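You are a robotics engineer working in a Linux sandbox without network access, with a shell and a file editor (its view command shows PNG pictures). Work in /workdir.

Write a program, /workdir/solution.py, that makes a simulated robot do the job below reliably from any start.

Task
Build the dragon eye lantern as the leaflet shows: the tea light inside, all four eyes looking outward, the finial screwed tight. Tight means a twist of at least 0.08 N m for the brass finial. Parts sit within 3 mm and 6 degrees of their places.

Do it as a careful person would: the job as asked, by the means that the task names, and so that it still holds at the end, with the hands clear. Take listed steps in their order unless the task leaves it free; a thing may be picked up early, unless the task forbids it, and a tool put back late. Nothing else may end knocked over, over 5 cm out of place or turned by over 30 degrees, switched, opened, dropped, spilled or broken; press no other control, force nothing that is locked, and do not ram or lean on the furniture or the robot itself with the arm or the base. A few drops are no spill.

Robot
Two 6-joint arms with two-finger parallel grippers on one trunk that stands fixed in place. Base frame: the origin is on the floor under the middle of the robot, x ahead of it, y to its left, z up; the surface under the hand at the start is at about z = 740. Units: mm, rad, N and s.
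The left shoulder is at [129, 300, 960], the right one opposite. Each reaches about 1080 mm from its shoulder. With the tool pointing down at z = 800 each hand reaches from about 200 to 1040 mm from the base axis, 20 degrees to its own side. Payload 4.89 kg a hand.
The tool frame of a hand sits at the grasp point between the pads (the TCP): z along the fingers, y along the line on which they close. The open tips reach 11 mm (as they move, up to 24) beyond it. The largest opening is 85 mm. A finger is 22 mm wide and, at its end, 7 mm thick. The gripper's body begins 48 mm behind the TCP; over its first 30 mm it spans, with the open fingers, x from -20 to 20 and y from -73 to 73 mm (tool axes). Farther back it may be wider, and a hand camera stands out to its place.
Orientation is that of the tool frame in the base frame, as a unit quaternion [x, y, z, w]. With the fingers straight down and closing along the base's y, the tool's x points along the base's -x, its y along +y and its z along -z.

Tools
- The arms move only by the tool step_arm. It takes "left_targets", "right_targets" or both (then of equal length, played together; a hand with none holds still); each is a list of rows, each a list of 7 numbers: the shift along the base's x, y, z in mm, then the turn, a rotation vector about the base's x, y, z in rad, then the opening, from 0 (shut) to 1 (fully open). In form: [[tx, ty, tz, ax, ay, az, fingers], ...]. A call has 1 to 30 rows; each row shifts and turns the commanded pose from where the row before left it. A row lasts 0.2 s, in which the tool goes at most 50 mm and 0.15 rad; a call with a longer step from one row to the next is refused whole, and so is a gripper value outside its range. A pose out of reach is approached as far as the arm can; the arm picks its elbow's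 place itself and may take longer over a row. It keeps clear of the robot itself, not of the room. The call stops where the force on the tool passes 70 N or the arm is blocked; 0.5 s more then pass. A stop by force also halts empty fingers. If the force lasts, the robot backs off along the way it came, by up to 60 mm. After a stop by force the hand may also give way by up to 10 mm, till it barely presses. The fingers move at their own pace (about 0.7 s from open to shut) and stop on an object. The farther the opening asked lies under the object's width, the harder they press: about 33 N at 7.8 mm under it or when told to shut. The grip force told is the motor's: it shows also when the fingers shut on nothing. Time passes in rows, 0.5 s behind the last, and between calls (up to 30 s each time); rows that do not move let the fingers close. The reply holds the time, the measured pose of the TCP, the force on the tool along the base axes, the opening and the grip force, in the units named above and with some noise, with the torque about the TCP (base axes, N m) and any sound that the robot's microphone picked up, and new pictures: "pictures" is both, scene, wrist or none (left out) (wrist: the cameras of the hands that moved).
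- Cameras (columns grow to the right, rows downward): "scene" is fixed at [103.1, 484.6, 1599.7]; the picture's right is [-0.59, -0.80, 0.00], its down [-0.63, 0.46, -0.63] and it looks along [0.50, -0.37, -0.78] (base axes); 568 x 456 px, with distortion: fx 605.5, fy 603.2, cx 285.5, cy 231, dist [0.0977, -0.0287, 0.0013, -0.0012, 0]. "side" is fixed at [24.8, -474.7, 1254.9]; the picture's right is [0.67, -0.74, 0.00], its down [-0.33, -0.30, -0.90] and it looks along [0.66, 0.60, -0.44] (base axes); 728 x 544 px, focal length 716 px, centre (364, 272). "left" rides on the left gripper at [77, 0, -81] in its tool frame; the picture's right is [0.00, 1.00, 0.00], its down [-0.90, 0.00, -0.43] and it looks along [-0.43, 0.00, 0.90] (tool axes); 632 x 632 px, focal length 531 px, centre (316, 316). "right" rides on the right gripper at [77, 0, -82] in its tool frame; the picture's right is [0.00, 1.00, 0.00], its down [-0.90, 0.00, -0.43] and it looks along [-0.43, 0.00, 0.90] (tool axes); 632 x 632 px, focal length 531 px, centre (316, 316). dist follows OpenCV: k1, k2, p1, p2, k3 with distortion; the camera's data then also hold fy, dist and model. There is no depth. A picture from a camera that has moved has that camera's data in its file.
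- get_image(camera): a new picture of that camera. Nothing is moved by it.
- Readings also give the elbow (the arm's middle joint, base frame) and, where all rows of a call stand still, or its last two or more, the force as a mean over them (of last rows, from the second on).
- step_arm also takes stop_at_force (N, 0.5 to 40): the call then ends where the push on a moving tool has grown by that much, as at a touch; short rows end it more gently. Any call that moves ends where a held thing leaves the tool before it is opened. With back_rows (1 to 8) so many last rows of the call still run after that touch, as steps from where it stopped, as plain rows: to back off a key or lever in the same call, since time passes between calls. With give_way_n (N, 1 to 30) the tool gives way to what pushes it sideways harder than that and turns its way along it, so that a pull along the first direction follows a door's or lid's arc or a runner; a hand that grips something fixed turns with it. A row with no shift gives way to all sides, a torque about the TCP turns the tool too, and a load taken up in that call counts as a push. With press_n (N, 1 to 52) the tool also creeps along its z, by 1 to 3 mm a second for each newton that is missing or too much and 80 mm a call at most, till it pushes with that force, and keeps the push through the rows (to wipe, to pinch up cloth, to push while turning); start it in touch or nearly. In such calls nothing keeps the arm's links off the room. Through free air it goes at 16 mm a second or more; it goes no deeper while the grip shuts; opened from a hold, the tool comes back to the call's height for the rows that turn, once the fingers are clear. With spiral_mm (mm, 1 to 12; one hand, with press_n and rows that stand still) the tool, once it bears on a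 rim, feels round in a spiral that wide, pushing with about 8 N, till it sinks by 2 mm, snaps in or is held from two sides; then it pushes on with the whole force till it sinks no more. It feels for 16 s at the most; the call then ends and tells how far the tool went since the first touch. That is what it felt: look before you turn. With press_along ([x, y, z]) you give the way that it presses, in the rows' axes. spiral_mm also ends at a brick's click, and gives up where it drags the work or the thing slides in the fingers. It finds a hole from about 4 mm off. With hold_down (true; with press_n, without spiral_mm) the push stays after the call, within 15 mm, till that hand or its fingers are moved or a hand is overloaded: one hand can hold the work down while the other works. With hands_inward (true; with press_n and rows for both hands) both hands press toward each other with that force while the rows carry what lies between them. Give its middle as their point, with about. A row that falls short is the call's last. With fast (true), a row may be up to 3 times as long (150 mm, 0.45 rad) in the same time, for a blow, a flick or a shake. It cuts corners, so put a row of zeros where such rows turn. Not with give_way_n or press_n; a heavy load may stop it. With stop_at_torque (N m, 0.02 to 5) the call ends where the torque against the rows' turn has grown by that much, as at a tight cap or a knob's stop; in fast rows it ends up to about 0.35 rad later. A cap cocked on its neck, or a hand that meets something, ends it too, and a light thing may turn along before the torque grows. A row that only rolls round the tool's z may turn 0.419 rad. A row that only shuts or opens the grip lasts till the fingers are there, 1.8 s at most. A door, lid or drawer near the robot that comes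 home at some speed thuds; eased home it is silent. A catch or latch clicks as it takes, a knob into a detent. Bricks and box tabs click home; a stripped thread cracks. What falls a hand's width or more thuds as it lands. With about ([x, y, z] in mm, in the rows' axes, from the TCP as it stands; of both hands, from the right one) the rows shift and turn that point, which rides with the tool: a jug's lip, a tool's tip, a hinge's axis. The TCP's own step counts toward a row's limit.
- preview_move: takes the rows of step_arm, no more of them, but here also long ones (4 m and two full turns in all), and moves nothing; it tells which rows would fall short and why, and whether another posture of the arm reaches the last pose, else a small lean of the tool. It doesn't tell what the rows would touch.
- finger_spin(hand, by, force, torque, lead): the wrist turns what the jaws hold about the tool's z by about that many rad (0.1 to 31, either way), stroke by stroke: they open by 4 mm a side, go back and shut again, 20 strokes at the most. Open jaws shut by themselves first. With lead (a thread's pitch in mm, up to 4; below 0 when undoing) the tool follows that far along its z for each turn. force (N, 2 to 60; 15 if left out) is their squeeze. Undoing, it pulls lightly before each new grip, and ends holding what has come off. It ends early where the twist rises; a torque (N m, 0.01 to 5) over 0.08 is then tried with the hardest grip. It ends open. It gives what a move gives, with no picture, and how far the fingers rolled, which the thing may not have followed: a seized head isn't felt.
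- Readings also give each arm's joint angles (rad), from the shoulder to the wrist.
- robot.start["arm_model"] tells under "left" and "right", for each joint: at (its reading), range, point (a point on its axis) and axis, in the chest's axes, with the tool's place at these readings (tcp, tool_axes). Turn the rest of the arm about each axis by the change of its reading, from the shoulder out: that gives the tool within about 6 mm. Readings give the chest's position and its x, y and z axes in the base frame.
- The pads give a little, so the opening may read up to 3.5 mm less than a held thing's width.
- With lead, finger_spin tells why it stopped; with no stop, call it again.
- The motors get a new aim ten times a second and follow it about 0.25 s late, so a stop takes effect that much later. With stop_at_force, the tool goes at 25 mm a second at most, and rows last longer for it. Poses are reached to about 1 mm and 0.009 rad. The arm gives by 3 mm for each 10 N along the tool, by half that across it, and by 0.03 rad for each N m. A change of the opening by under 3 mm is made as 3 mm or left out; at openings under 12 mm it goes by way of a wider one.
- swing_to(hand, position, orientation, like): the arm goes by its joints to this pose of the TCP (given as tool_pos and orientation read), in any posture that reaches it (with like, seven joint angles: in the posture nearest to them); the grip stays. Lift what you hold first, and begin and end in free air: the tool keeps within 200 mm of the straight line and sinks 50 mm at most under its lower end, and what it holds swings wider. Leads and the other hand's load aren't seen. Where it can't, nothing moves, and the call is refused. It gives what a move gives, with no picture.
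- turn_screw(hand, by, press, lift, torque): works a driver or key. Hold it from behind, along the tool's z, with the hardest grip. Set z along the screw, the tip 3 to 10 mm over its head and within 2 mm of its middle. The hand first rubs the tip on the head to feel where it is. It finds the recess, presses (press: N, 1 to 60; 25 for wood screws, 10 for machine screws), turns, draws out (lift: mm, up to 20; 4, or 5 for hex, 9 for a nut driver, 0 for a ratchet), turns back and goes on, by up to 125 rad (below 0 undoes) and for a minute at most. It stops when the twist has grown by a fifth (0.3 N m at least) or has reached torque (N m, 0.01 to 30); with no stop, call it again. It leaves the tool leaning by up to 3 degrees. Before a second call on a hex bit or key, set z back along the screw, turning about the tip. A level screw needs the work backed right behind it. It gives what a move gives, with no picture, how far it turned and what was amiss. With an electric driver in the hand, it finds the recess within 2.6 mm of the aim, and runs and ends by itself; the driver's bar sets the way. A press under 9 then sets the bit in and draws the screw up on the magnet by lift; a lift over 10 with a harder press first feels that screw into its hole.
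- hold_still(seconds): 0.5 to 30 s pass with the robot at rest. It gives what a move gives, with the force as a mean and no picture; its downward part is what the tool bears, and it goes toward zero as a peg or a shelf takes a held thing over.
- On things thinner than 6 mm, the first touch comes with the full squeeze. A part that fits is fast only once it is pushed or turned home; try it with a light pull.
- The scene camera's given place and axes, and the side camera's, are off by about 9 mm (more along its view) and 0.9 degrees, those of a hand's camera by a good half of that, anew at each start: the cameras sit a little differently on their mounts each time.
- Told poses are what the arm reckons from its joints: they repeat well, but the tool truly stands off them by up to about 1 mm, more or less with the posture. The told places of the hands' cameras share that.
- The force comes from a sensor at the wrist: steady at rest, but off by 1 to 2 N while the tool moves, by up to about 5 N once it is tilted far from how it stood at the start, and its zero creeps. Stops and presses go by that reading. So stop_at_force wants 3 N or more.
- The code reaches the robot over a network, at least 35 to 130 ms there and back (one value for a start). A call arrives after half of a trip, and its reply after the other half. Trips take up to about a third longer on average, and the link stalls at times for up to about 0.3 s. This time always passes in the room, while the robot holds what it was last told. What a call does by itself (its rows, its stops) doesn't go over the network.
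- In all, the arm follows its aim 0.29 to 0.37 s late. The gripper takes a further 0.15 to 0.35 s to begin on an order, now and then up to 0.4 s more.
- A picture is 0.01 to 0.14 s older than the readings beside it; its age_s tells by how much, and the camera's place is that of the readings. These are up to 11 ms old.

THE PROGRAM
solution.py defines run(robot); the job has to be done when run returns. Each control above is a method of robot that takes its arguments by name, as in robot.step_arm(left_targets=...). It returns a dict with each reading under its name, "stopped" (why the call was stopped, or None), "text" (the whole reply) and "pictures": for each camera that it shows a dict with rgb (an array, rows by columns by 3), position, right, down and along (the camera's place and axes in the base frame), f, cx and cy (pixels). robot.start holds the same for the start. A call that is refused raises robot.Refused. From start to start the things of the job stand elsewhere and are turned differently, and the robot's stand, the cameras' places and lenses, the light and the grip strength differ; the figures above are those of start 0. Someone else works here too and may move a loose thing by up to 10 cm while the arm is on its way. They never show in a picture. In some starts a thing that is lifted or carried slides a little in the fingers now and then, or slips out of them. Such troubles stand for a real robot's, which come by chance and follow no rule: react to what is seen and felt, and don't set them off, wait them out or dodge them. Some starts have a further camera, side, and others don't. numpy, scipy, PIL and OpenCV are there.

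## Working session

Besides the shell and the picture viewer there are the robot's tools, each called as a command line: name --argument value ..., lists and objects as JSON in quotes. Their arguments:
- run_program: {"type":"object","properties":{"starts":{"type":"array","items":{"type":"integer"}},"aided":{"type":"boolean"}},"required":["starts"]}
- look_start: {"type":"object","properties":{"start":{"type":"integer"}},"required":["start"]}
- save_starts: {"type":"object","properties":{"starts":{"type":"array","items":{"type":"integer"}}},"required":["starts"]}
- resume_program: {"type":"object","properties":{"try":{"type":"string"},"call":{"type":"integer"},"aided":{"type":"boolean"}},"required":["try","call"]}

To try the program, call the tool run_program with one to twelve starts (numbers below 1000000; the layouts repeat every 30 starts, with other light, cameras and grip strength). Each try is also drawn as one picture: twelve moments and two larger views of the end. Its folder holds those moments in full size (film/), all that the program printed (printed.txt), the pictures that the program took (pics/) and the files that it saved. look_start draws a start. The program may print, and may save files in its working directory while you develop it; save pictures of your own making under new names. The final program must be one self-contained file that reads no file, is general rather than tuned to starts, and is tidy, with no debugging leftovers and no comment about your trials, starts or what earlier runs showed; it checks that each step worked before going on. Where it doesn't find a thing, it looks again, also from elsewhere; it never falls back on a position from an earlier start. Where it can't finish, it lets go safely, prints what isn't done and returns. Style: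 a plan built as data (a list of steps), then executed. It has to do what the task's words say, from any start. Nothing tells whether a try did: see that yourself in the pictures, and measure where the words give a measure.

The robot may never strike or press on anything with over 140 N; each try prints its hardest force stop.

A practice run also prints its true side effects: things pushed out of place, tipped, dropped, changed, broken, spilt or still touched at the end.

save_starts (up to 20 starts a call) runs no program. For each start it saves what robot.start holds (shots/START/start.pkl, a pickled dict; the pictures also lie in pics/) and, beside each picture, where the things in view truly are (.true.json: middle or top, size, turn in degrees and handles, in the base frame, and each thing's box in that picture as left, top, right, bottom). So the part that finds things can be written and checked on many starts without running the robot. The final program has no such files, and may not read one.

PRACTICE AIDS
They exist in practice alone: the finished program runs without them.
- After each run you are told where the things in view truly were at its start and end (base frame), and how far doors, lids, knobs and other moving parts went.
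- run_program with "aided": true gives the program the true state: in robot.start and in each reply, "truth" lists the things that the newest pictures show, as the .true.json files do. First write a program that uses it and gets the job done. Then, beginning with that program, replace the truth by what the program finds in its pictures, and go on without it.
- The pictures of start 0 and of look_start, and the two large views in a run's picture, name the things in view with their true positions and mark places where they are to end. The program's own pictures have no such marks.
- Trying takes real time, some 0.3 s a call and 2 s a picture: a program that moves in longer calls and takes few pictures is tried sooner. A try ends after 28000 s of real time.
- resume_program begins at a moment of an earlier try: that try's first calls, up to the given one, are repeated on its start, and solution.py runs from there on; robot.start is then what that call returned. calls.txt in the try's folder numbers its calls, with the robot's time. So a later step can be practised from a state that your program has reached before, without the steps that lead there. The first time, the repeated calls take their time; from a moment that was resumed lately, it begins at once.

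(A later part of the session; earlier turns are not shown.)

```bash
cd /workdir && wc -l src/*.py dev_hooks.py && cat src/a_geometry.py src/b_parts.py
```

```text
  216 src/a_geometry.py
  180 src/b_parts.py
  254 src/c_vision.py
  125 src/d_hand.py
  125 src/e_bench.py
  452 src/f_job.py
   96 dev_hooks.py
 1448 total
import contextlib
import functools
import itertools
from dataclasses import dataclass

import cv2
import numpy as np
from numpy.linalg import inv as inverse
from scipy.spatial import ConvexHull, KDTree
from scipy.spatial.transform import Rotation

# ---------------------------------------------------------------- frames

X, Y, Z = np.eye(3)
QUARTER = np.pi / 2
DOWN = np.diag([-1.0, 1.0, -1.0, 1.0])


def frame(position=(0, 0, 0), turn=(0, 0, 0)):
    """A 4x4 pose from a position and a rotation vector."""
    pose = np.eye(4)
    pose[:3, :3] = cv2.Rodrigues(np.array(turn, float))[0]
    pose[:3, 3] = position
    return pose


def shift(x=0.0, y=0.0, z=0.0):
    return frame((x, y, z))


def spin(angle):
    return frame(turn=(0, 0, angle))


def tilt(angle):
    return frame(turn=(angle, 0, 0))


def pitch(angle):
    return frame(turn=(0, angle, 0))


def apply(pose, points):
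    return np.asarray(points, float) @ pose[:3, :3].T + pose[:3, 3]


def turn_of(pose):
    return Rotation.from_matrix(pose[:3, :3]).as_rotvec()


def yaw_of(pose):
    return np.arctan2(pose[1, 0], pose[0, 0])


def lean_of(pose):
    return np.arccos(np.clip(pose[2, 2], -1, 1))


def wrap(angle, period=2 * np.pi):
    return (angle + period / 2) % period - period / 2


def at_height(pose, z):
    return shift(z=z - pose[2, 3]) @ pose


def step_between(start, end):
    """The shift and the turn, in the base's axes, that lead from one pose to another."""
    return np.r_[end[:3, 3] - start[:3, 3], turn_of(end @ inverse(start))]


def nudged(pose, step):
    return frame(pose[:3, 3] + step[:3], turn_of(frame(turn=step[3:]) @ pose))


def turned_at(pose, point, turn):
    """The pose turned, in the base's axes, about one of its own points."""
    centre = apply(pose, point)
    return shift(*centre) @ turn @ shift(*-centre) @ pose


def unit(vectors):
    return vectors / np.maximum(np.linalg.norm(vectors, axis=-1, keepdims=True), 1e-9)


# ---------------------------------------------------------------- shapes

BARE, DARK, BROWN, WOOD, GREEN, GOLD, WHITE = range(7)


def grid(x, y, z):
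    """All points with these coordinates; of three ranges, the corners of a box."""
    return np.array(list(itertools.product(x, y, z)), float)


def square(half, z, half_y=None):
    half_y = half if half_y is None else half_y
    return np.array([[half, half_y, z], [-half, half_y, z], [-half, -half_y, z], [half, -half_y, z]], float)


def circle(radius, z, count=24):
    a = np.arange(count) * 2 * np.pi / count
    return np.stack([radius * np.cos(a), radius * np.sin(a), np.full(count, float(z))], 1)


def loop(points):
    """The edges round a polygon."""
    return np.stack([points, np.roll(points, -1, 0)], 1)


def rim(radius, z, count=24):
    """The edges of a polygon whose sides stray evenly from a circle."""
    return loop(circle(radius * (1 + (np.pi / count) ** 2 / 3), z, count))


def painted(colour, *solids):
    return [(colour, np.asarray(points, float)) for points in solids]


def four_ways(points):
    return [apply(spin(k * QUARTER), points) for k in range(4)]


def bounding_planes(points):
    """The planes of a convex body and of the box round it, each as an outward normal and an offset."""
    box = np.c_[np.r_[np.eye(3), -np.eye(3)], np.r_[-points.max(0), points.min(0)]]
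    return np.unique(np.r_[ConvexHull(points).equations, box].round(4), axis=0)


class Shape:
    """What a thing fills and looks like: convex solids, each with its colour, edges, and cones that show an outline."""

    def __init__(self, solids, edges=(), cones=()):
        self.solids, self.cones = solids, cones
        self.edges = np.concatenate([np.zeros((0, 2, 3))] + [np.reshape(e, (-1, 2, 3)) for e in edges])
        self.colours = np.array([colour for colour, _ in solids])
        planes = [bounding_planes(points) for _, points in solids]
        self.planes, self.firsts = np.concatenate(planes), np.cumsum([0] + [len(p) for p in planes[:-1]])
        self.points = np.concatenate([points for _, points in solids])
        self.low, self.high = self.points.min(0), self.points.max(0)
        self.middle = (self.low + self.high) / 2
        self.radius = np.linalg.norm(self.points - self.middle, axis=1).max()

    def cloud(self):
        """Points scattered evenly through a box a little larger than the coloured solids."""
        points = np.concatenate([points for colour, points in self.solids if colour != BARE])
        scatter = (np.arange(240)[:, None] * [0.819173, 0.671044, 0.549700] + 0.5) % 1 - 0.5
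        return (points.min(0) + points.max(0)) / 2 + scatter * (np.ptp(points, axis=0) + 8 + self.radius / 4)

    def wire(self):
        """Points a few millimetres apart along the edges of the solids."""
        ends = np.concatenate([loop(points[face]) for _, points in self.solids for face in ConvexHull(points).simplices])
        wire = np.concatenate([np.linspace(a, b, int(np.linalg.norm(b - a) / 5) + 2) for a, b in ends])
        return wire[np.unique((wire / 2).round(), axis=0, return_index=True)[1]]

    def heights(self, points):
        return points @ self.planes[:, :3].T + self.planes[:, 3]

    def distance(self, points, most):
        """A lower bound of the points' least distance from the solids, told up to most."""
        near = points[((points > self.low - most) & (points < self.high + most)).all(1)]
        return np.maximum.reduceat(self.heights(near), self.firsts, axis=1).min(initial=most)

    def cast(self, eye, points, margin=0.0):
        """For the lines from the eye to the points, at which share of its length each one enters each solid."""
        rate = (points - eye) @ self.planes[:, :3].T
        rate[np.abs(rate) < 1e-9] = 1e-9
        crossing = (margin - self.heights(eye)) / rate
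        enter = np.maximum.reduceat(np.where(rate < 0, crossing, 0), self.firsts, axis=1).clip(0)
        leave = np.minimum.reduceat(np.where(rate > 0, crossing, 1), self.firsts, axis=1).clip(None, 1)
        return np.where(enter < leave, enter, np.inf)

    def hides(self, points, eye, margin):
        """Which points are hidden from the eye by the solids, grown by margin."""
        rays = eye - points
        along = np.clip(((self.middle - points) * rays).sum(1) / (rays ** 2).sum(1), 0, 1)
        hidden = np.linalg.norm(points + along[:, None] * rays - self.middle, axis=1) < self.radius + 3
        hidden[hidden] = self.cast(eye, points[hidden], margin).min(1) < 1
        return hidden

    def swatches(self, eye, count):
        """Points on the shape and beside it, the colours that an eye sees there, and their weights."""
        points = self.cloud[:count]
        shares = self.cast(eye, 2 * points - eye)
        colours = np.where(shares.min(1) < 1, self.colours[shares.argmin(1)], BARE)
        on = colours != BARE
        points = eye + (points - eye) * np.where(on, 2 * shares.min(1), 1)[:, None]
        return points, colours, 1 / np.where(on, on.sum(), count - on.sum())

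    def edges_from(self, eye):
        """The edges and the outlines of the cones, as seen from a point in the shape's frame."""
        found = [self.edges]
        for r0, z0, r1, z1 in self.cones:
            cosine = (r0 + (r1 - r0) * (eye[2] - z0) / (z1 - z0)) / max(np.hypot(*eye[:2]), 1e-6)
            if abs(cosine) < 1:
                for a in np.arctan2(eye[1], eye[0]) + np.arccos(cosine) * np.array([1, -1]):
                    c, s = np.cos(a), np.sin(a)
                    found.append([[[r0 * c, r0 * s, z0], [r1 * c, r1 * s, z1]]])
        return np.concatenate(found)


def joined(placed):
    """One shape made of several, each with its pose; only cones that stand on the z axis keep their outline."""
    return Shape([(colour, apply(pose, points)) for shape, pose in placed for colour, points in shape.solids],
                 [apply(pose, shape.edges) for shape, pose in placed],
                 [(r0, z0 + pose[2, 3], r1, z1 + pose[2, 3]) for shape, pose in placed for r0, z0, r1, z1 in shape.cones])


def gap(shape, pose, other, other_pose, most):
    """The room between two shapes, told up to most; below zero where they overlap."""
    between = inverse(other_pose) @ pose
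    if np.linalg.norm(apply(between, shape.middle) - other.middle) > shape.radius + other.radius + most:
        return most
    return min(other.distance(apply(between, shape.wire), most), shape.distance(apply(inverse(between), other.wire), most))


# ---------------------------------------------------------------- the kit (mm; z = 0 is a part's foot)

TABLE = 740.0
FULL_OPENING = 85.0
PITCH = 42.0
FLOOR = 12.0
SILL = 28.0
BOARD = 12.0
SLOT_DEPTH = 14.0
POST_LENGTH = 100.0
PANE_HEIGHT = 82.8
SKIRT = 8.0
NECK = 53.6
STUD = 65.0
THREAD = 1.0

ROUND = [spin(k * np.pi / 12) for k in range(24)]
SQUARE = ROUND[::6]
POST_SLOTS = [shift(y=48 * (k - 1.5), z=BOARD) for k in range(4)]
PANE_LEAN = 0.052
PANE_SLOTS = [shift(y=50 * (k - 1.5), z=BOARD) @ tilt(PANE_LEAN) for k in range(4)]


def base_shape():
    corner = np.array([PITCH, PITCH, 0])
    edges = four_ways(loop(square(11.85, SILL) + corner)) + four_ways(loop(square(9.45, SILL) + corner))
    for y in (PITCH - 7.9, PITCH + 7.9):
        edges += four_ways([[-29, y, SILL - 0.3], [29, y, SILL - 0.3]])
    edges += [rim(23.1, 16)] + four_ways([[-58, 60.8, 9], [58, 60.8, 9]])
    plate = grid((-60.8, 60.8), (-60.8, 60.8), (0, 9))
    sockets = four_ways(grid((-11.85, 11.85), (-11.85, 11.85), (0, SILL)) + corner)
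    sills = four_ways(grid((-PITCH, PITCH), (PITCH - 7.9, PITCH + 7.9), (0, SILL - 0.3)))
    return Shape(painted(DARK, plate, *sockets) + painted(BROWN, *sills), edges)


def light_shape():
    body, flame = np.r_[circle(19, 0), circle(19, 22)], np.r_[circle(3, 22, 8), circle(4.4, 31, 8), [[0, 0, 43]]]
    return Shape(painted(WHITE, body) + painted(GOLD, flame), [rim(19, 22), rim(19, 0)], [(19, 0, 19, 22)])


def post_shape():
    """A square core with a bar at each corner, chamfered at both ends."""
    bar = [square(half, z) + [5.12, 5.12, 0] for half, z in ((2, 0), (2.85, 1.7), (2.85, 98.3), (2, POST_LENGTH))]
    edges = [[[x, y, 1.7], [x, y, 98.3]] for x, y in ((7.97, 7.97), (7.97, 2.27), (2.27, 7.97))]
    edges += [[level[0], level[k]] for level in bar for k in (1, 3)]
    edges += [[[4, -2.2, z], [4, 2.2, z]] for z in (0, POST_LENGTH)]
    return Shape(painted(BROWN, *four_ways(np.concatenate(bar)), grid((-4, 4), (-4, 4), (0, POST_LENGTH))), four_ways(edges))


def pane_shape():
    """A plate with tapered ends; its eye looks along -y."""
    levels = [square(35.85, 0, 1.0), square(37.3, 3, 1.96), square(37.3, PANE_HEIGHT - 3, 1.96), square(35.85, PANE_HEIGHT, 1.0)]
    edges = [np.stack(pair, 1) for pair in zip(levels, levels[1:])]
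    edges += [loop(levels[0]), loop(levels[1])[1::2], loop(levels[2])[1::2], loop(levels[3])]
    oval = circle(1, 0, 16)[:, [0, 2, 1]]
    eye = np.concatenate([oval * [w, 0, h] + [0, y, PANE_HEIGHT / 2] for w, h, y in ((28, 17.5, -2), (26, 15, -6.5))])
    return Shape(painted(GREEN, np.concatenate(levels)) + painted(GOLD, eye), edges)


def roof_shape():
    eave, crown = square(57.1, 10.8), square(12.3, 35.5)
    solids = (painted(DARK, np.r_[square(56, 0), square(57.1, SKIRT), eave, crown])
              + painted(BROWN, np.r_[circle(11.9, 35), circle(11.9, NECK)])
              + painted(GOLD, np.r_[circle(3, NECK, 8), circle(3, STUD, 8)]))
    return Shape(solids, [loop(eave), np.stack([eave, crown], 1), rim(11.9, NECK)], [(11.9, 35.5, 11.9, NECK), (3, 54, 3, 64)])


def finial_shape():
    solids = painted(GOLD, np.r_[circle(13.4, 4.8), circle(13.4, 12.5), circle(2.85, 24)], np.r_[circle(8.7, 0), circle(8.7, 4.8)],
                     np.r_[circle(2.85, 24, 8), circle(0.9, 30.8, 8)])
    cones = [(13.5, 4.8, 13.5, 13), (13.1, 13, 2.85, 24), (2.85, 24, 0.9, 30.8)]
    return Shape(solids, [rim(13.5, 4.8), rim(13.4, 13)], cones)


def holder_shape(half_width, half_length, blocks):
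    """A board with blocks on it, each given by its middle and its half sides."""
    tops = [square(a, BOARD + SLOT_DEPTH, b) + [x, y, 0] for x, y, a, b in blocks] + [square(half_width, 10.5, half_length)]
    return Shape(painted(WOOD, *(np.r_[top, top * [1, 1, 0]] for top in tops)), [loop(top) for top in tops])


def leaflet_shape():
    """A sheet on a stand, known by its lowest drawings; it faces -y and its lower edge is the x axis."""
    slope = tilt(1.05)
    sheet = apply(slope, grid((-212, 212), (0, 297), (0,)))
    drawings = [(DARK, (107, 199), (17, 109)), (DARK, (18, 84), (76, 98)), (GREEN, (22, 80), (45, 72)), (BROWN, (20, 84), (26, 42)),
                (DARK, (-172, -130), (72, 92)), (GREEN, (-175, -130), (35, 64))]
    lines = [[[x, 7, 0], [x, 272, 0]] for x in (-202, -101, 0, 102)] + [[[-212, y, 0], [212, y, 0]] for y in (-2, 139)]
    lines = np.r_[lines, loop(square(46, 0) + [153, 63, 0])] + [0, 0, 0.5]
    return Shape([(colour, apply(slope, grid(x, y, (0, 0.5)))) for colour, x, y in drawings]
                 + painted(BARE, np.r_[sheet, sheet * [1, 1, 0]]), [apply(slope, lines)])


def tip_reach(opening):
    """How far the finger tips stand beyond the TCP."""
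    return 24.5 - 13.5 * (opening / FULL_OPENING) ** 3


@functools.lru_cache(None)
def hand_shape(opening, fingers_only=False):
    tip, inner = tip_reach(opening), opening / 2
    finger = [grid((-11, 11), (inner, inner + 7), (tip - 38, tip)),
              grid((-7.5, 7.5), (inner + 6, inner + 13.5), (tip - 38, tip - 4.5)),
              np.r_[grid((-20, 20), (inner + 1, inner + 34), (tip - 41,)), grid((-20, 20), (10, 65 + opening / 7.5), (-68, -95))]]
    fingers = finger + [solid * [1, -1, 1] for solid in finger]
    body = [grid((-20, 20), (-25, 25), (-48, -80)), np.r_[circle(41, -76, 12), circle(41, -230, 12)],
            grid((-56, 100), (-17, 17), (-120, -80))]
    return Shape(painted(DARK, *(fingers if fingers_only else fingers + body)))


@dataclass
class Grip:
    """The tool's pose in a part's frame, and whether the part can be fitted when held so."""
    tool: np.ndarray
    width: float
    cost: float
    fits: bool


def grips(height, depth, width, leans, yaws=(0,), cost=0.0, fits=True):
    """Grips round a point on a part's axis, with the tips up to depth beyond it."""
    return [Grip(shift(z=height) @ spin(yaw) @ DOWN @ pitch(lean) @ shift(z=depth * (1 - abs(np.sin(lean))) - tip_reach(width)),
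                 width, cost + 8 * abs(lean), fits)
            for lean in sorted({sign * lean for lean in leans for sign in (1, -1)}) for yaw in yaws]


@dataclass(eq=False)
class Kind:
    """likes: the turns that leave it looking the same; tilts: the ways it can lie; slots: where it carries parts."""
    name: str
    shape: Shape
    likes: list
    grips: list = ()
    tilts: tuple = (0.0,)
    squeeze: float = 9.0
    carries: "Kind" = None
    slots: list = ()

    def rests(self, tilts):
        """The distinct poses in which it lies on the table with these tilts, with its middle over the origin."""
        poses = []
        for angle, turn in itertools.product(tilts, ROUND):
            pose = turn @ tilt(angle)
            pose = shift(*-apply(pose, self.shape.middle)[:2], TABLE - apply(pose, self.shape.points)[:, 2].min()) @ pose
            if not any(np.allclose((pose @ like)[:3, :3], known[:3, :3], atol=1e-3) for like in self.likes for known in poses):
                poses.append(pose)
        return poses


LEANS = (0.3, 0.55, 0.78, 0.96)
BASE = Kind("base", base_shape(), SQUARE)
LIGHT = Kind("tea light", light_shape(), ROUND, grips(11, 5, 38, (0,)) + grips(16, 4, 38, (0,), cost=3)
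             + grips(11, 5, 38, LEANS, fits=False), (0, QUARTER, 2.3), squeeze=4.5)
POST = Kind("post", post_shape(), SQUARE + [shift(z=POST_LENGTH) @ DOWN @ like for like in SQUARE],
            grips(78, 14, 16, (0, *LEANS)) + grips(50, 14, 16, (QUARTER,), fits=False), (0, QUARTER))
PANE = Kind("pane", pane_shape(), [np.eye(4), shift(z=PANE_HEIGHT) @ DOWN],
            grips(72, 8, 4, (0, 0.3), (0, np.pi)) + grips(66, 14, 74.6, LEANS[1:], (QUARTER, -QUARTER), cost=4)
            + grips(PANE_HEIGHT / 2, 14, 74.6, (QUARTER,), (QUARTER, -QUARTER), fits=False), (QUARTER, -QUARTER))
ROOF = Kind("roof", roof_shape(), SQUARE, grips(44.5, 7.5, 24, (0,)) + grips(44.5, 7.5, 24, (0,), (0.52, 1.05), cost=2)
            + grips(45, 7.5, 24, LEANS[:2], (0, 0.52, 1.05), fits=False))
FINIAL = Kind("finial", finial_shape(), ROUND, grips(9, 7, 27, (0,)) + grips(9, 7, 27, LEANS, fits=False), (0, QUARTER, 2.2))
POST_HOLDER = Kind("post holder", holder_shape(23, 95, [(0, slot[1, 3], 12.05, 12.05) for slot in POST_SLOTS]),
                   SQUARE[::2], carries=POST, slots=POST_SLOTS)
PANE_HOLDER = Kind("pane holder", holder_shape(46.1, 100, [(x, slot[1, 3] + y, 7.7, 2.15) for slot in PANE_SLOTS
                                                           for x in (-28.1, 28.1) for y in (-5.25, 5.25)]),
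                   SQUARE[:1], carries=PANE, slots=PANE_SLOTS)
LEAFLET = Kind("leaflet", leaflet_shape(), SQUARE[:1])


class Thing:
    """One thing on the table; a part in a holder or in the base has that as its host, and a seat in the host's frame."""

    def __init__(self, kind, pose, host=None, seat=None):
        self.kind, self.shape, self.pose, self.host, self.seat = kind, kind.shape, pose, host, seat
        self.lost = False

    @property
    def middle(self):
        return apply(self.pose, self.shape.middle)
```

```bash
cd /workdir && cat src/c_vision.py
```

```text
# ---------------------------------------------------------------- pictures

# Each colour is one or more boxes of brightness (log), saturation and hue, with the table top taken for mid grey.
COLOURS = [
    (BARE, (-0.5, 0.45), (0, 0.06), (-4, 4)),
    (BARE, (-0.8, -0.1), (0, 0.17), (-4, 4)),
    (DARK, (-9, -0.55), (0, 0.6), (-4, 4)),
    (DARK, (-9, -1.2), (0, 0.9), (0.3, 1.6)),
    (BROWN, (-9, -0.3), (0.25, 1.0), (0.52, 1.4)),
    (BROWN, (-9, -0.2), (0.12, 0.3), (0.85, 1.5)),
    (BROWN, (-9, -1.4), (0, 0.7), (-4, 4)),
    (WOOD, (-1.1, 0.4), (0.24, 0.9), (0.3, 0.9)),
    (GREEN, (-9, 0.1), (0.25, 9), (-1.6, 0.12)),
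    (GOLD, (-1.7, 0.5), (0.6, 1.3), (0.12, 0.5)),
    (WHITE, (0.2, 9), (0.025, 0.25), (0, 2)),
    (WHITE, (-0.55, 0.2), (0.05, 0.28), (0.2, 1.2)),
]


def camera_pose(picture):
    pose = np.eye(4)
    pose[:3, :3] = Rotation.from_matrix(np.stack([picture[k] for k in ("right", "down", "along")], 1)).as_matrix()
    pose[:3, 3] = picture["position"]
    return pose


class View:
    """A picture of a hand's camera, with the place it was taken from."""

    def __init__(self, hand, picture):
        self.hand = hand
        self.image = np.asarray(picture["rgb"], np.float32)
        self.size = np.array(self.image.shape[1::-1])
        self.focal = picture["f"]
        self.centre = np.array([picture["cx"], picture["cy"]]) - 0.5
        self.told = camera_pose(picture)
        self.tool = self.told @ inverse(hand.mount)
        self.fingers = hand_shape(round(hand.opening), fingers_only=True)

    @property
    def pose(self):
        return self.told @ self.hand.mount_error

    def project(self, points, pose=None):
        local = apply(inverse(self.pose if pose is None else pose), points)
        return local[..., :2] / np.maximum(local[..., 2:], 1.0) * self.focal + self.centre

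    def shows(self, points, things):
        """Which points lie in the picture, hidden neither by the fingers nor by the things."""
        pixels, eye = self.project(points), self.pose[:3, 3]
        seen = ((pixels > 4) & (pixels < self.size - 5)).all(1)
        for shape, pose, margin in [(self.fingers, self.tool, 1.0)] + things:
            local = inverse(pose)
            seen[seen] = ~shape.hides(apply(local, points[seen]), apply(local, eye), margin)
        return seen

    def table_grey(self):
        """The commonest tint where the table top should be."""
        points = grid(range(360, 800, 8), range(-600, 620, 8), (TABLE,))
        pixels = self.project(points[self.shows(points, [])]).astype(int)
        rgb = cv2.blur(self.image, (3, 3))[pixels[:, 1], pixels[:, 0]]
        rgb = rgb[(np.ptp(rgb, axis=1) < 0.3 * rgb.mean(1)) & (rgb.mean(1) > 50)]
        for _ in range(3):
            miss = np.linalg.norm(unit(rgb) - np.median(unit(rgb), 0), axis=1)
            rgb = rgb[miss <= np.percentile(miss, 70)]
        return rgb.mean(0)

    def colours(self):
        """For each colour, the pixels that have it."""
        rgb = cv2.GaussianBlur(self.image, (0, 0), 0.8) / self.hand.grey
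        level = rgb.mean(2) + 0.08
        red, yellow = (rgb[..., 0] - rgb[..., 1]) / level, (rgb[..., 1] - rgb[..., 2]) / level
        traits = np.dstack([np.log(level), np.hypot(red, yellow), np.arctan2(red, yellow)]).astype(np.float32)
        maps = np.zeros((WHITE + 1, *level.shape), bool)
        for colour, *box in COLOURS:
            maps[colour] |= cv2.inRange(traits, *np.transpose(box)) > 0
        return maps

    def open_pixels(self, things):
        """The pixels that show neither the fingers nor one of the things."""
        mask = np.zeros(self.image.shape[:2], np.uint8)
        for shape, pose in [(self.fingers, self.tool)] + [(t.shape, t.pose) for t in things]:
            for _, points in shape.solids:
                pixels = self.project(apply(pose, points)).clip(-3e4, 3e4).round().astype(np.int32)
                cv2.fillConvexPoly(mask, cv2.convexHull(pixels), 1)
        return cv2.dilate(mask, np.ones((7, 7), np.uint8)) == 0

    def votes(self, shape, others):
        """How each pixel speaks for (1) or against (-1) a swatch of each colour; the shape's colours must end where it ends."""
        votes = 2 * self.colours.astype(np.int8) - 1
        votes[BARE] = np.where(self.colours[np.setdiff1d(shape.colours, [BARE])].any(0), -1, 0)
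        return np.pad(votes * self.open_pixels(others), ((0, 0), (1, 1), (1, 1)))

    def poll(self, votes, shape, pose, offsets, count=240):
        """How well the colours fit the shape at each offset from a pose: 1 at best, 0 where it is out of sight."""
        points, colours, weights = shape.swatches(apply(inverse(pose), self.pose[:3, 3]), count)
        pixels = np.clip(self.project(apply(pose, points) + offsets[:, None]) + 1.5, 0, self.size + 1).astype(int)
        return votes[colours, pixels[..., 1], pixels[..., 0]] @ weights

    def colour_matches(self, shape, pose, others):
        """For each visible swatch on the shape, whether the picture has its colour."""
        points, colours, _ = shape.swatches(apply(inverse(pose), self.pose[:3, 3]), 240)
        points = apply(pose, points)
        seen = (colours != BARE) & self.shows(points, [(t.shape, t.pose, 0.4) for t in others])
        x, y = self.project(points[seen]).round().astype(int).T
        return self.colours[colours[seen], y, x]

    def edge_samples(self, shape, pose, others):
        """Points along the visible edges (in the shape's frame), their pixels and the edges' normals there."""
        edges = shape.edges_from(apply(inverse(pose), self.pose[:3, 3]))
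        ends = self.project(apply(pose, edges))
        counts = np.minimum(np.linalg.norm(ends[:, 1] - ends[:, 0], axis=1) / 4 + 0.6, 120).astype(int)
        which = np.repeat(np.arange(len(edges)), counts)
        share = (np.arange(len(which)) - np.repeat(np.cumsum(counts) - counts, counts) + 0.5) / counts[which]
        points = edges[which, 0] + share[:, None] * (edges[which, 1] - edges[which, 0])
        seen = self.shows(apply(pose, points), [(shape, pose, -0.12)] + [(t.shape, t.pose, 0.4) for t in others])
        along = unit(ends[which, 1] - ends[which, 0])[seen]
        return points[seen], self.project(apply(pose, points[seen])), along @ [[0, 1], [-1, 0]]

    def find_edges(self, pixels, normals, reach):
        """The offset of the likeliest edge along each normal, and its contrast."""
        across = np.arange(-reach - 1.5, reach + 1.6, 0.5)
        along = np.linspace(-2.4, 2.4, 5)[:, None] * (normals @ [[0, 1], [-1, 0]])[:, None, None]
        grid = (pixels[:, None] + across[:, None] * normals[:, None])[:, :, None] + along
        grid = grid.reshape(len(pixels), -1, 2).astype(np.float32)
        profile = cv2.remap(self.image, grid, None, cv2.INTER_LINEAR, borderMode=cv2.BORDER_REPLICATE)
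        profile = profile.reshape(len(pixels), len(across), 5, 3).mean(2)
        step = np.linalg.norm(profile[:, 3:] - profile[:, :-3], axis=2)
        at = ((across[3:] + across[:-3]) / 2)[1:-1]
        before, middle, after = step[:, :-2], step[:, 1:-1], step[:, 2:]
        merit = np.where((middle >= before) & (middle > after), np.sqrt(middle) * np.exp(-(at / reach) ** 2), 0)
        best = np.arange(len(pixels)), merit.argmax(1)
        bend = np.minimum(before[best] - 2 * middle[best] + after[best], -1e-6)
        offset = at[best[1]] + 0.5 * np.clip(0.5 * (before[best] - after[best]) / bend, -0.5, 0.5)
        return offset, np.where(merit[best] > 0, middle[best], 0)


def search(views, shape, rests, places, others, tumbled=False):
    """Scores and poses, best first, at which the views' colours suit a shape that rests in one of these ways near a place.

    A tumbled thing may also lean or lie on something.
    """
    votes = [view.votes(shape, others) for view in views]

    def settle(pose, offsets, count):
        score = np.zeros(len(offsets))
        for view, vote in zip(views, votes):
            local = apply(inverse(view.pose), apply(pose, shape.middle))
            if np.abs(local[:2]).max() < local[2] * view.size[0] / 2 / view.focal + shape.radius + offsets.max():
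                score += view.poll(vote, shape, pose, offsets, count)
        return score.max(), shift(*offsets[score.argmax()]) @ pose

    def best(found, count):
        return sorted(found, key=lambda scored: -scored[0])[:count]

    steps, few = np.linspace(-46, 46, 15), (0, -1, 1, -2, 2)
    found = best([settle(shift(*place) @ rest, grid(steps, steps, (0,)), 80) for place in places for rest in rests], 10)
    near = grid(few, few, few if tumbled else (0,)) * (2 + shape.radius / 30)
    turns = np.array([0 * Z, Z, -Z] + [X, -X, Y, -Y] * tumbled) * 0.12
    for size in (1, 1, 0.5, 0.5, 0.25, 0.12):
        found = [best([settle(turned_at(pose, shape.middle, frame(turn=size * turn)), size * near, 240) for turn in turns], 1)[0]
                 for _, pose in found]
    return best(found, 10)


@dataclass
class Fit:
    """A fitted pose, with the shares of its visible edges and colours that the pictures bear out."""
    pose: np.ndarray
    samples: int = 0
    edges: float = 0.0
    colours: float = 0.0

    @property
    def seen(self):
        return self.samples >= 25

    @property
    def good(self):
        return self.seen and self.edges > 0.42 and self.colours > (0.25 if self.edges > 0.7 else 0.5)

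    @property
    def merit(self):
        return self.seen * (self.edges + self.colours / 2)


NEAR, WIDE, FAR = (3, 2, 2, 1.5), (9, 6, 4, 3, 2, 1.5), (24, 20, 16, 12, 8, 6, 4, 3, 2, 1.5, 1.5)


def fit_edges(views, shape, pose, slack, others=(), reaches=WIDE, pivot=None, first=0.0, calibrate=False):
    """Moves a shape till its edges lie on those in the pictures, which are sought within a shrinking reach (pixels).

    slack holds how far it may be off (three shifts, three turns) in the axes of the pose pivot, and first is the
    first guess in units of it. With calibrate, the place of the camera on its hand is corrected as well.
    """
    pivot = pose if pivot is None else pivot
    hand, start_error = views[0].hand, views[0].hand.mount_error
    slack = np.r_[slack, [4, 4, 8, 0.01, 0.01, 0.01] if calibrate else np.zeros(6)]
    free = np.flatnonzero(slack)
    within = inverse(pivot) @ pose

    def unpack(state):
        change = np.zeros(12)
        change[free] = state * slack[free]
        return pivot @ frame(change[:3], change[3:6]) @ within, start_error @ frame(change[6:9], change[9:])

    def misses(state, found):
        placed, error = unpack(state)
        return np.concatenate([
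            (view.project(apply(placed, points), view.told @ error if calibrate else None) * normals).sum(1) - line
            for view, points, normals, line, _ in found])

    state = np.zeros(len(free)) + first
    for reach in reaches:
        found = []
        for view in views:
            points, pixels, normals = view.edge_samples(shape, unpack(state)[0], others)
            if len(points):
                offset, contrast = view.find_edges(pixels, normals, reach)
                found.append((view, points, normals, (pixels * normals).sum(1) + offset, contrast))
        if not found:
            hand.mount_error = start_error
            return Fit(pose)
        contrast = np.concatenate([f[4] for f in found])
        miss = misses(state, found)
        slope = np.stack([(misses(state + 1e-3 * d, found) - miss) * 1e3 for d in np.eye(len(free))], 1)
        change = np.zeros(len(free))
        for _ in range(8):
            weight = np.minimum(contrast / 25, 1) / (1 + ((miss + slope @ change) / (0.3 * reach)) ** 2) ** 2 / 4
            change = -np.linalg.solve(slope.T @ (slope * weight[:, None]) + np.eye(len(free)),
                                      slope.T @ (weight * miss) + state)
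        state = state + change
        hand.mount_error = unpack(state)[1]
    pose = unpack(state)[0]
    edges = np.mean((np.abs(misses(state, found)) < 0.8) * np.clip(contrast / 12, 0, 1))
    colours = np.concatenate([view.colour_matches(shape, pose, others) for view in views])
    return Fit(pose, len(contrast), edges, colours.sum() / max(len(colours), 1))


def best_fit(views, shape, starts, slack, others, pivot=None, wide=WIDE):
    """Fits from one guess after another till the pictures are borne out well; a later fit has to be clearly better."""
    axes = np.eye(np.count_nonzero(slack))
    guesses = [(pose, reaches, 0.0) for pose in starts for reaches in (NEAR, wide)]
    guesses += [(starts[0], WIDE[2:], size * axis) for size in (0.7, -0.7, 1.5, -1.5) for axis in axes]
    best = Fit(starts[0])
    for pose, reaches, first in guesses:
        fit = fit_edges(views, shape, pose, slack, others, reaches, pivot, first)
        best = fit if fit.merit > best.merit + 0.04 else best
        if best.edges > 0.8 or not best.seen:
            break
    return best
```

```bash
cd /workdir && cat src/d_hand.py src/e_bench.py
```

```text
# ---------------------------------------------------------------- hands

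STILL = np.zeros(6)


def pointing_down(position, yaw, lean=0.0):
    """The tool's pose with its camera behind it, seen in the direction yaw."""
    return shift(*position) @ spin(yaw) @ DOWN @ pitch(lean)


class Hand:
    """One arm with its gripper and its camera."""

    WRIST_TO_TCP, WRIST_LINK, WRIST_OFFSET, FOREARM_OFFSET, SPAN, ROLL = 242.0, 100.0, 134.0, 127.0, 805.0, 2.85

    def __init__(self, robot, side):
        self.robot, self.side, self.sign = robot, side, 1 if side == "left" else -1
        self.read(robot.start)
        self.grip = FULL_OPENING
        self.aim, self.settled = self.pose.copy(), 1
        model, chest = robot.start["arm_model"][side], np.transpose(robot.start["chest axes"])
        self.shoulder = robot.start["chest position"] + chest @ model["point"][0]
        tool = frame(self.pose[:3, 3], Rotation.from_matrix(chest @ np.transpose(model["tool_axes"])).as_rotvec())
        self.mount = inverse(tool) @ camera_pose(robot.start["pictures"][side])
        self.mount_error = np.eye(4)
        self.grey = View(self, robot.start["pictures"][side]).table_grey()

    def read(self, reply):
        self.reply = reply
        self.pose = frame(reply[self.side + "_tool_pos"], Rotation.from_quat(reply[self.side + "_orientation"]).as_rotvec())
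        self.force = np.array(reply[self.side + "_wrist_force"])
        self.moment = np.array(reply[self.side + "_moment"])
        self.opening = reply[self.side + "_opening"]
        self.pinch = reply[self.side + "_gripper_force"]
        return reply

    def wrist(self, position, direction):
        """The tool's pose with the last joint at zero, the middles of the wrist's joints, and the arm plane's normal."""
        centre = position - self.WRIST_TO_TCP * direction
        x, y, _ = centre - self.shoulder
        heading = np.arctan2(y, x) + self.sign * np.arcsin(min(self.WRIST_OFFSET / np.hypot(x, y), 1))
        across = np.array([-np.sin(heading), np.cos(heading), 0])
        link = unit(np.cross(direction, across))
        knuckle = centre - self.WRIST_LINK * link
        pose = shift(*position)
        pose[:3, :3] = np.stack([-link, np.cross(link, direction), direction], 1)
        return pose, np.array([centre, knuckle, knuckle + self.sign * self.FOREARM_OFFSET * across]), across

    def roll(self, tool):
        return yaw_of(inverse(self.wrist(tool[:3, 3], tool[:3, 2])[0]) @ tool)

    def reaches(self, tool):
        _, joints, across = self.wrist(tool[:3, 3], tool[:3, 2])
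        arm = joints[1] - self.shoulder + self.sign * self.WRIST_OFFSET * across
        return (np.linalg.norm(arm) < self.SPAN and np.cross(arm, across)[2] > 120 and joints[:, 0].min() > 170
                and abs(across @ tool[:3, 2]) < 0.9 and abs(self.roll(tool)) < self.ROLL)

    def path(self, start, end, pace):
        """Poses a row apart on a straight line, along which the last joint turns evenly and so stays in its range."""
        rolls = self.roll(start), self.roll(end)
        count = int(np.linalg.norm(end[:3, 3] - start[:3, 3]) / pace) + 1
        while True:
            poses = [self.wrist((1 - s) * start[:3, 3] + s * end[:3, 3], unit((1 - s) * start[:3, 2] + s * end[:3, 2]))[0]
                     @ spin((1 - s) * rolls[0] + s * rolls[1]) for s in np.linspace(0, 1, count + 1)]
            turn = max(np.linalg.norm(step_between(a, b)[3:]) for a, b in zip(poses, poses[1:]))
            if turn < 0.145:
                return poses
            count = int(count * turn / 0.14) + 1

    def play(self, steps, **options):
        """Plays rows of shifts and turns; tells why they were stopped, if so."""
        for first in range(0, len(steps), 30):
            rows = [[*map(float, step), self.grip / FULL_OPENING] for step in steps[first:first + 30]]
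            stopped = self.read(self.robot.step_arm(**{self.side + "_targets": rows}, **options))["stopped"]
            if stopped:
                self.aim, self.settled = self.pose.copy(), 0
                return stopped
        self.aim = functools.reduce(nudged, steps, self.aim)
        return None

    def steps_through(self, legs):
        """The rows for a way given as poses, each with the pace at which to go there."""
        starts = [self.aim] + [end for end, _ in legs]
        paths = [self.path(start, end, pace) for start, (end, pace) in zip(starts, legs)]
        return [step_between(a, b) for poses in paths for a, b in zip(poses, poses[1:])]

    def move(self, *targets, pace=40.0):
        """Moves through free air. The commanded pose is not told, so it is averaged from where the tool settles."""
        stopped = self.play(self.steps_through([(target, pace) for target in targets]) + [STILL])
        if not stopped:
            self.settled += 1
            self.aim = nudged(self.aim, step_between(self.aim, self.pose) / min(self.settled, 5))
        return stopped

    def feel(self, legs, force):
        """Moves till the tool meets something."""
        return self.play(self.steps_through(legs), stop_at_force=force)

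    def set_grip(self, width):
        self.grip = float(np.clip(width, 0, FULL_OPENING))
        self.play([STILL, STILL])

    def twist(self, angle):
        """Turns clockwise about the vertical; tells the torque against that, as a mean of a few readings."""
        torques = []
        for step in np.r_[0, 0, 0, -angle * Z], STILL, STILL, STILL, STILL:
            self.play([step])
            torques.append(self.moment[2])
        return np.mean(torques[1:])

    def spin_on(self, angle, torque):
        """Turns a screw down, stroke by stroke; tells why that ended early, if so."""
        reply = self.read(self.robot.finger_spin(hand=self.side, by=angle, force=15, torque=torque, lead=THREAD))
        self.aim, self.settled, self.grip = self.pose.copy(), 0, self.opening
        return reply["stopped"]

    def look(self):
        return View(self, self.robot.get_image(camera=self.side)["pictures"][self.side])

    def aimed_at(self, point, yaw, distance, lean=0.0):
        """The tool's pose that puts a point in the middle of the picture."""
        pose = pointing_down((0, 0, 0), yaw, lean)
        return shift(*(point - apply(pose @ self.mount, (0, 0, distance)))) @ pose


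# ---------------------------------------------------------------- what is known about the table

CELLS = grid(range(350, 950, 10), range(-400, 640, 10), (TABLE,))
PLACES = grid(range(380, 1100, 98), range(-380, 640, 98), (0,))
WALL = 665.0
LEVEL = (3, 3, 0.4, 0, 0, 0.04)
SEATED = (1.2, 1.2, 0.8, 0.03, 0.03, 0.02)
LOOSE = (3, 3, 2, 0.05, 0.05, 0.05)


class Bench:
    """The things on the table, and which cells of its top were seen to be bare (-1) or under something unknown (1)."""

    def __init__(self):
        self.things = []
        self.clutter = np.zeros(len(CELLS), int)

    def add(self, kind):
        """A thing that is still to be found, with the parts that it carries."""
        thing = Thing(kind, shift(600, 150, TABLE))
        self.things += [thing] + [Thing(kind.carries, thing.pose @ slot, thing, slot) for slot in kind.slots]
        thing.lost = True
        return thing

    def riders(self, host):
        return [thing for thing in self.things if thing.host is host]

    def others(self, *apart):
        return [thing for thing in self.things if thing not in apart and not thing.lost and not (thing.host and thing.host.lost)]

    def whole(self, thing):
        """The shape of a thing together with what sits in it."""
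        return joined([(t.shape, inverse(thing.pose) @ t.pose) for t in [thing] + self.riders(thing)])

    def move(self, thing, pose):
        change = pose @ inverse(thing.pose)
        for moved in [thing] + self.riders(thing):
            moved.pose = change @ moved.pose

    def fit(self, thing, views):
        """Fits a thing to the views from where it is believed to be, and corrects that if it suits."""
        starts, slack = [thing.pose], LEVEL if lean_of(thing.pose) < 1e-3 else LOOSE
        if thing.host:
            leans = (0, -PANE_LEAN, -2 * PANE_LEAN) if thing.host.kind is PANE_HOLDER else (0,)
            starts, slack = [thing.host.pose @ thing.seat @ tilt(lean) for lean in leans], SEATED
        fit = best_fit(views, thing.shape, starts, slack, self.others(thing))
        if self.riders(thing) and not fit.good:
            fit = best_fit(views, self.whole(thing), starts, slack, self.others(thing, *self.riders(thing)))
        if fit.good:
            self.move(thing, fit.pose)
        return fit

    def candidates(self, thing, views, places, tumbled=False):
        """Scores and poses at which the thing may be, by its colours."""
        rests = thing.kind.rests(thing.kind.tilts if tumbled else (0,))
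        return search(views, self.whole(thing), rests, places, self.others(thing), tumbled)

    def vacant(self, host, seats):
        taken = [thing.seat for thing in self.riders(host)]
        return [seat for seat in seats if not any(seat is other for other in taken)]

    def spot_seated(self, part, views, berths):
        """Searches the views for a lost part in one of the berths, each a host and a seat."""
        fits = [(best_fit(views, part.shape, [host.pose @ seat], SEATED, self.others(part)), host, seat) for host, seat in berths]
        for fit, host, seat in sorted(fits, key=lambda found: -found[0].merit)[:1]:
            if fit.good and fit.edges > 0.6:
                part.pose, part.host, part.seat, part.lost = fit.pose, host, seat, False
        return not part.lost

    def spot(self, thing, views, places, tumbled=False):
        """Searches the views for a lost thing on the table."""
        starts = [pose for score, pose in self.candidates(thing, views, places, tumbled)[:4] if score > 0.3]
        if starts:
            slack = np.multiply(LOOSE if tumbled else LEVEL, 2)
            fit = best_fit(views, self.whole(thing), starts, slack, self.others(thing), wide=FAR[1:] if thing.kind is LEAFLET else WIDE)
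            if fit.good:
                self.move(thing, fit.pose)
                thing.lost = False
                for each in [thing] + self.riders(thing):
                    self.fit(each, views)
        return not thing.lost

    def note_clutter(self, views):
        for view in views:
            seen = np.flatnonzero(view.shows(CELLS, []))
            x, y = view.project(CELLS[seen]).astype(int).T
            bare = cv2.morphologyEx(view.colours[BARE].astype(np.uint8), cv2.MORPH_CLOSE, np.ones((9, 9), np.uint8))[y, x]
            self.clutter[seen] = np.where(view.open_pixels(self.others())[y, x], np.where(bare, -1, 1),
                                          np.minimum(self.clutter[seen], 0))

    def free_spots(self, part):
        """A few places on the bare table with the most room for a part, far from each other."""
        taken = np.concatenate([CELLS[self.clutter != -1]] + [apply(t.pose, t.shape.wire[::4]) for t in self.others(part)])
        cells = CELLS[(CELLS[:, 0] > 370 + part.shape.radius) & (CELLS[:, 0] < 800) & (np.abs(CELLS[:, 1] - 200) < 380)]
        room = KDTree(taken[:, :2]).query(cells[:, :2])[0] - np.linalg.norm(part.shape.points[:, :2], axis=1).max()
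        spots = []
        while len(spots) < 4 and room.max() > 10:
            spots.append(cells[np.argmax(np.minimum(room, 90) - np.linalg.norm(cells - (550, 250, TABLE), axis=1) / 20)] * (1, 1, 0))
            room[np.linalg.norm((cells - spots[-1])[:, :2], axis=1) < 90] = 0
        return spots

    def room(self, hand, tool, opening, part, held=None):
        """The least distance of the hand, its wrist and a part held in it from everything else."""
        joints, shape = hand.wrist(tool[:3, 3], tool[:3, 2])[1], hand_shape(round(opening))
        room = min(25, joints[:, 2].min() - TABLE - 65, WALL - joints[:, 1].max() - 65, WALL - apply(tool, shape.points)[:, 1].max())
        for thing in self.others(part):
            room = min(gap(shape, tool, thing.shape, thing.pose, room), thing.shape.distance(apply(inverse(thing.pose), joints), 90) - 65)
            if held is not None:
                room = gap(part.shape, tool @ held, thing.shape, thing.pose, room)
            if room < 0:
                break
        return room

    def strain(self, hand, tool, opening, part):
        """How awkward a pose of the hand is; infinite where it is out of reach or too tight."""
        if tool[2, 2] > -0.5 or abs(tool[2, 1]) > 0.75 or not (hand.reaches(tool) and hand.reaches(shift(z=130) @ tool)):
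            return np.inf
        room = self.room(hand, tool, opening, part)
        if room < 1:
            return np.inf
        unknown = np.concatenate([CELLS[self.clutter == 1] + height * Z for height in (8, 30, 55)])
        unknown = max(hand_shape(round(opening)).distance(apply(inverse(tool), unknown), 25), 0)
        return 12 / (room + 1) + 6 / (unknown + 1) + 0.3 * abs(hand.roll(tool)) + 5 * abs(tool[2, 1])
```

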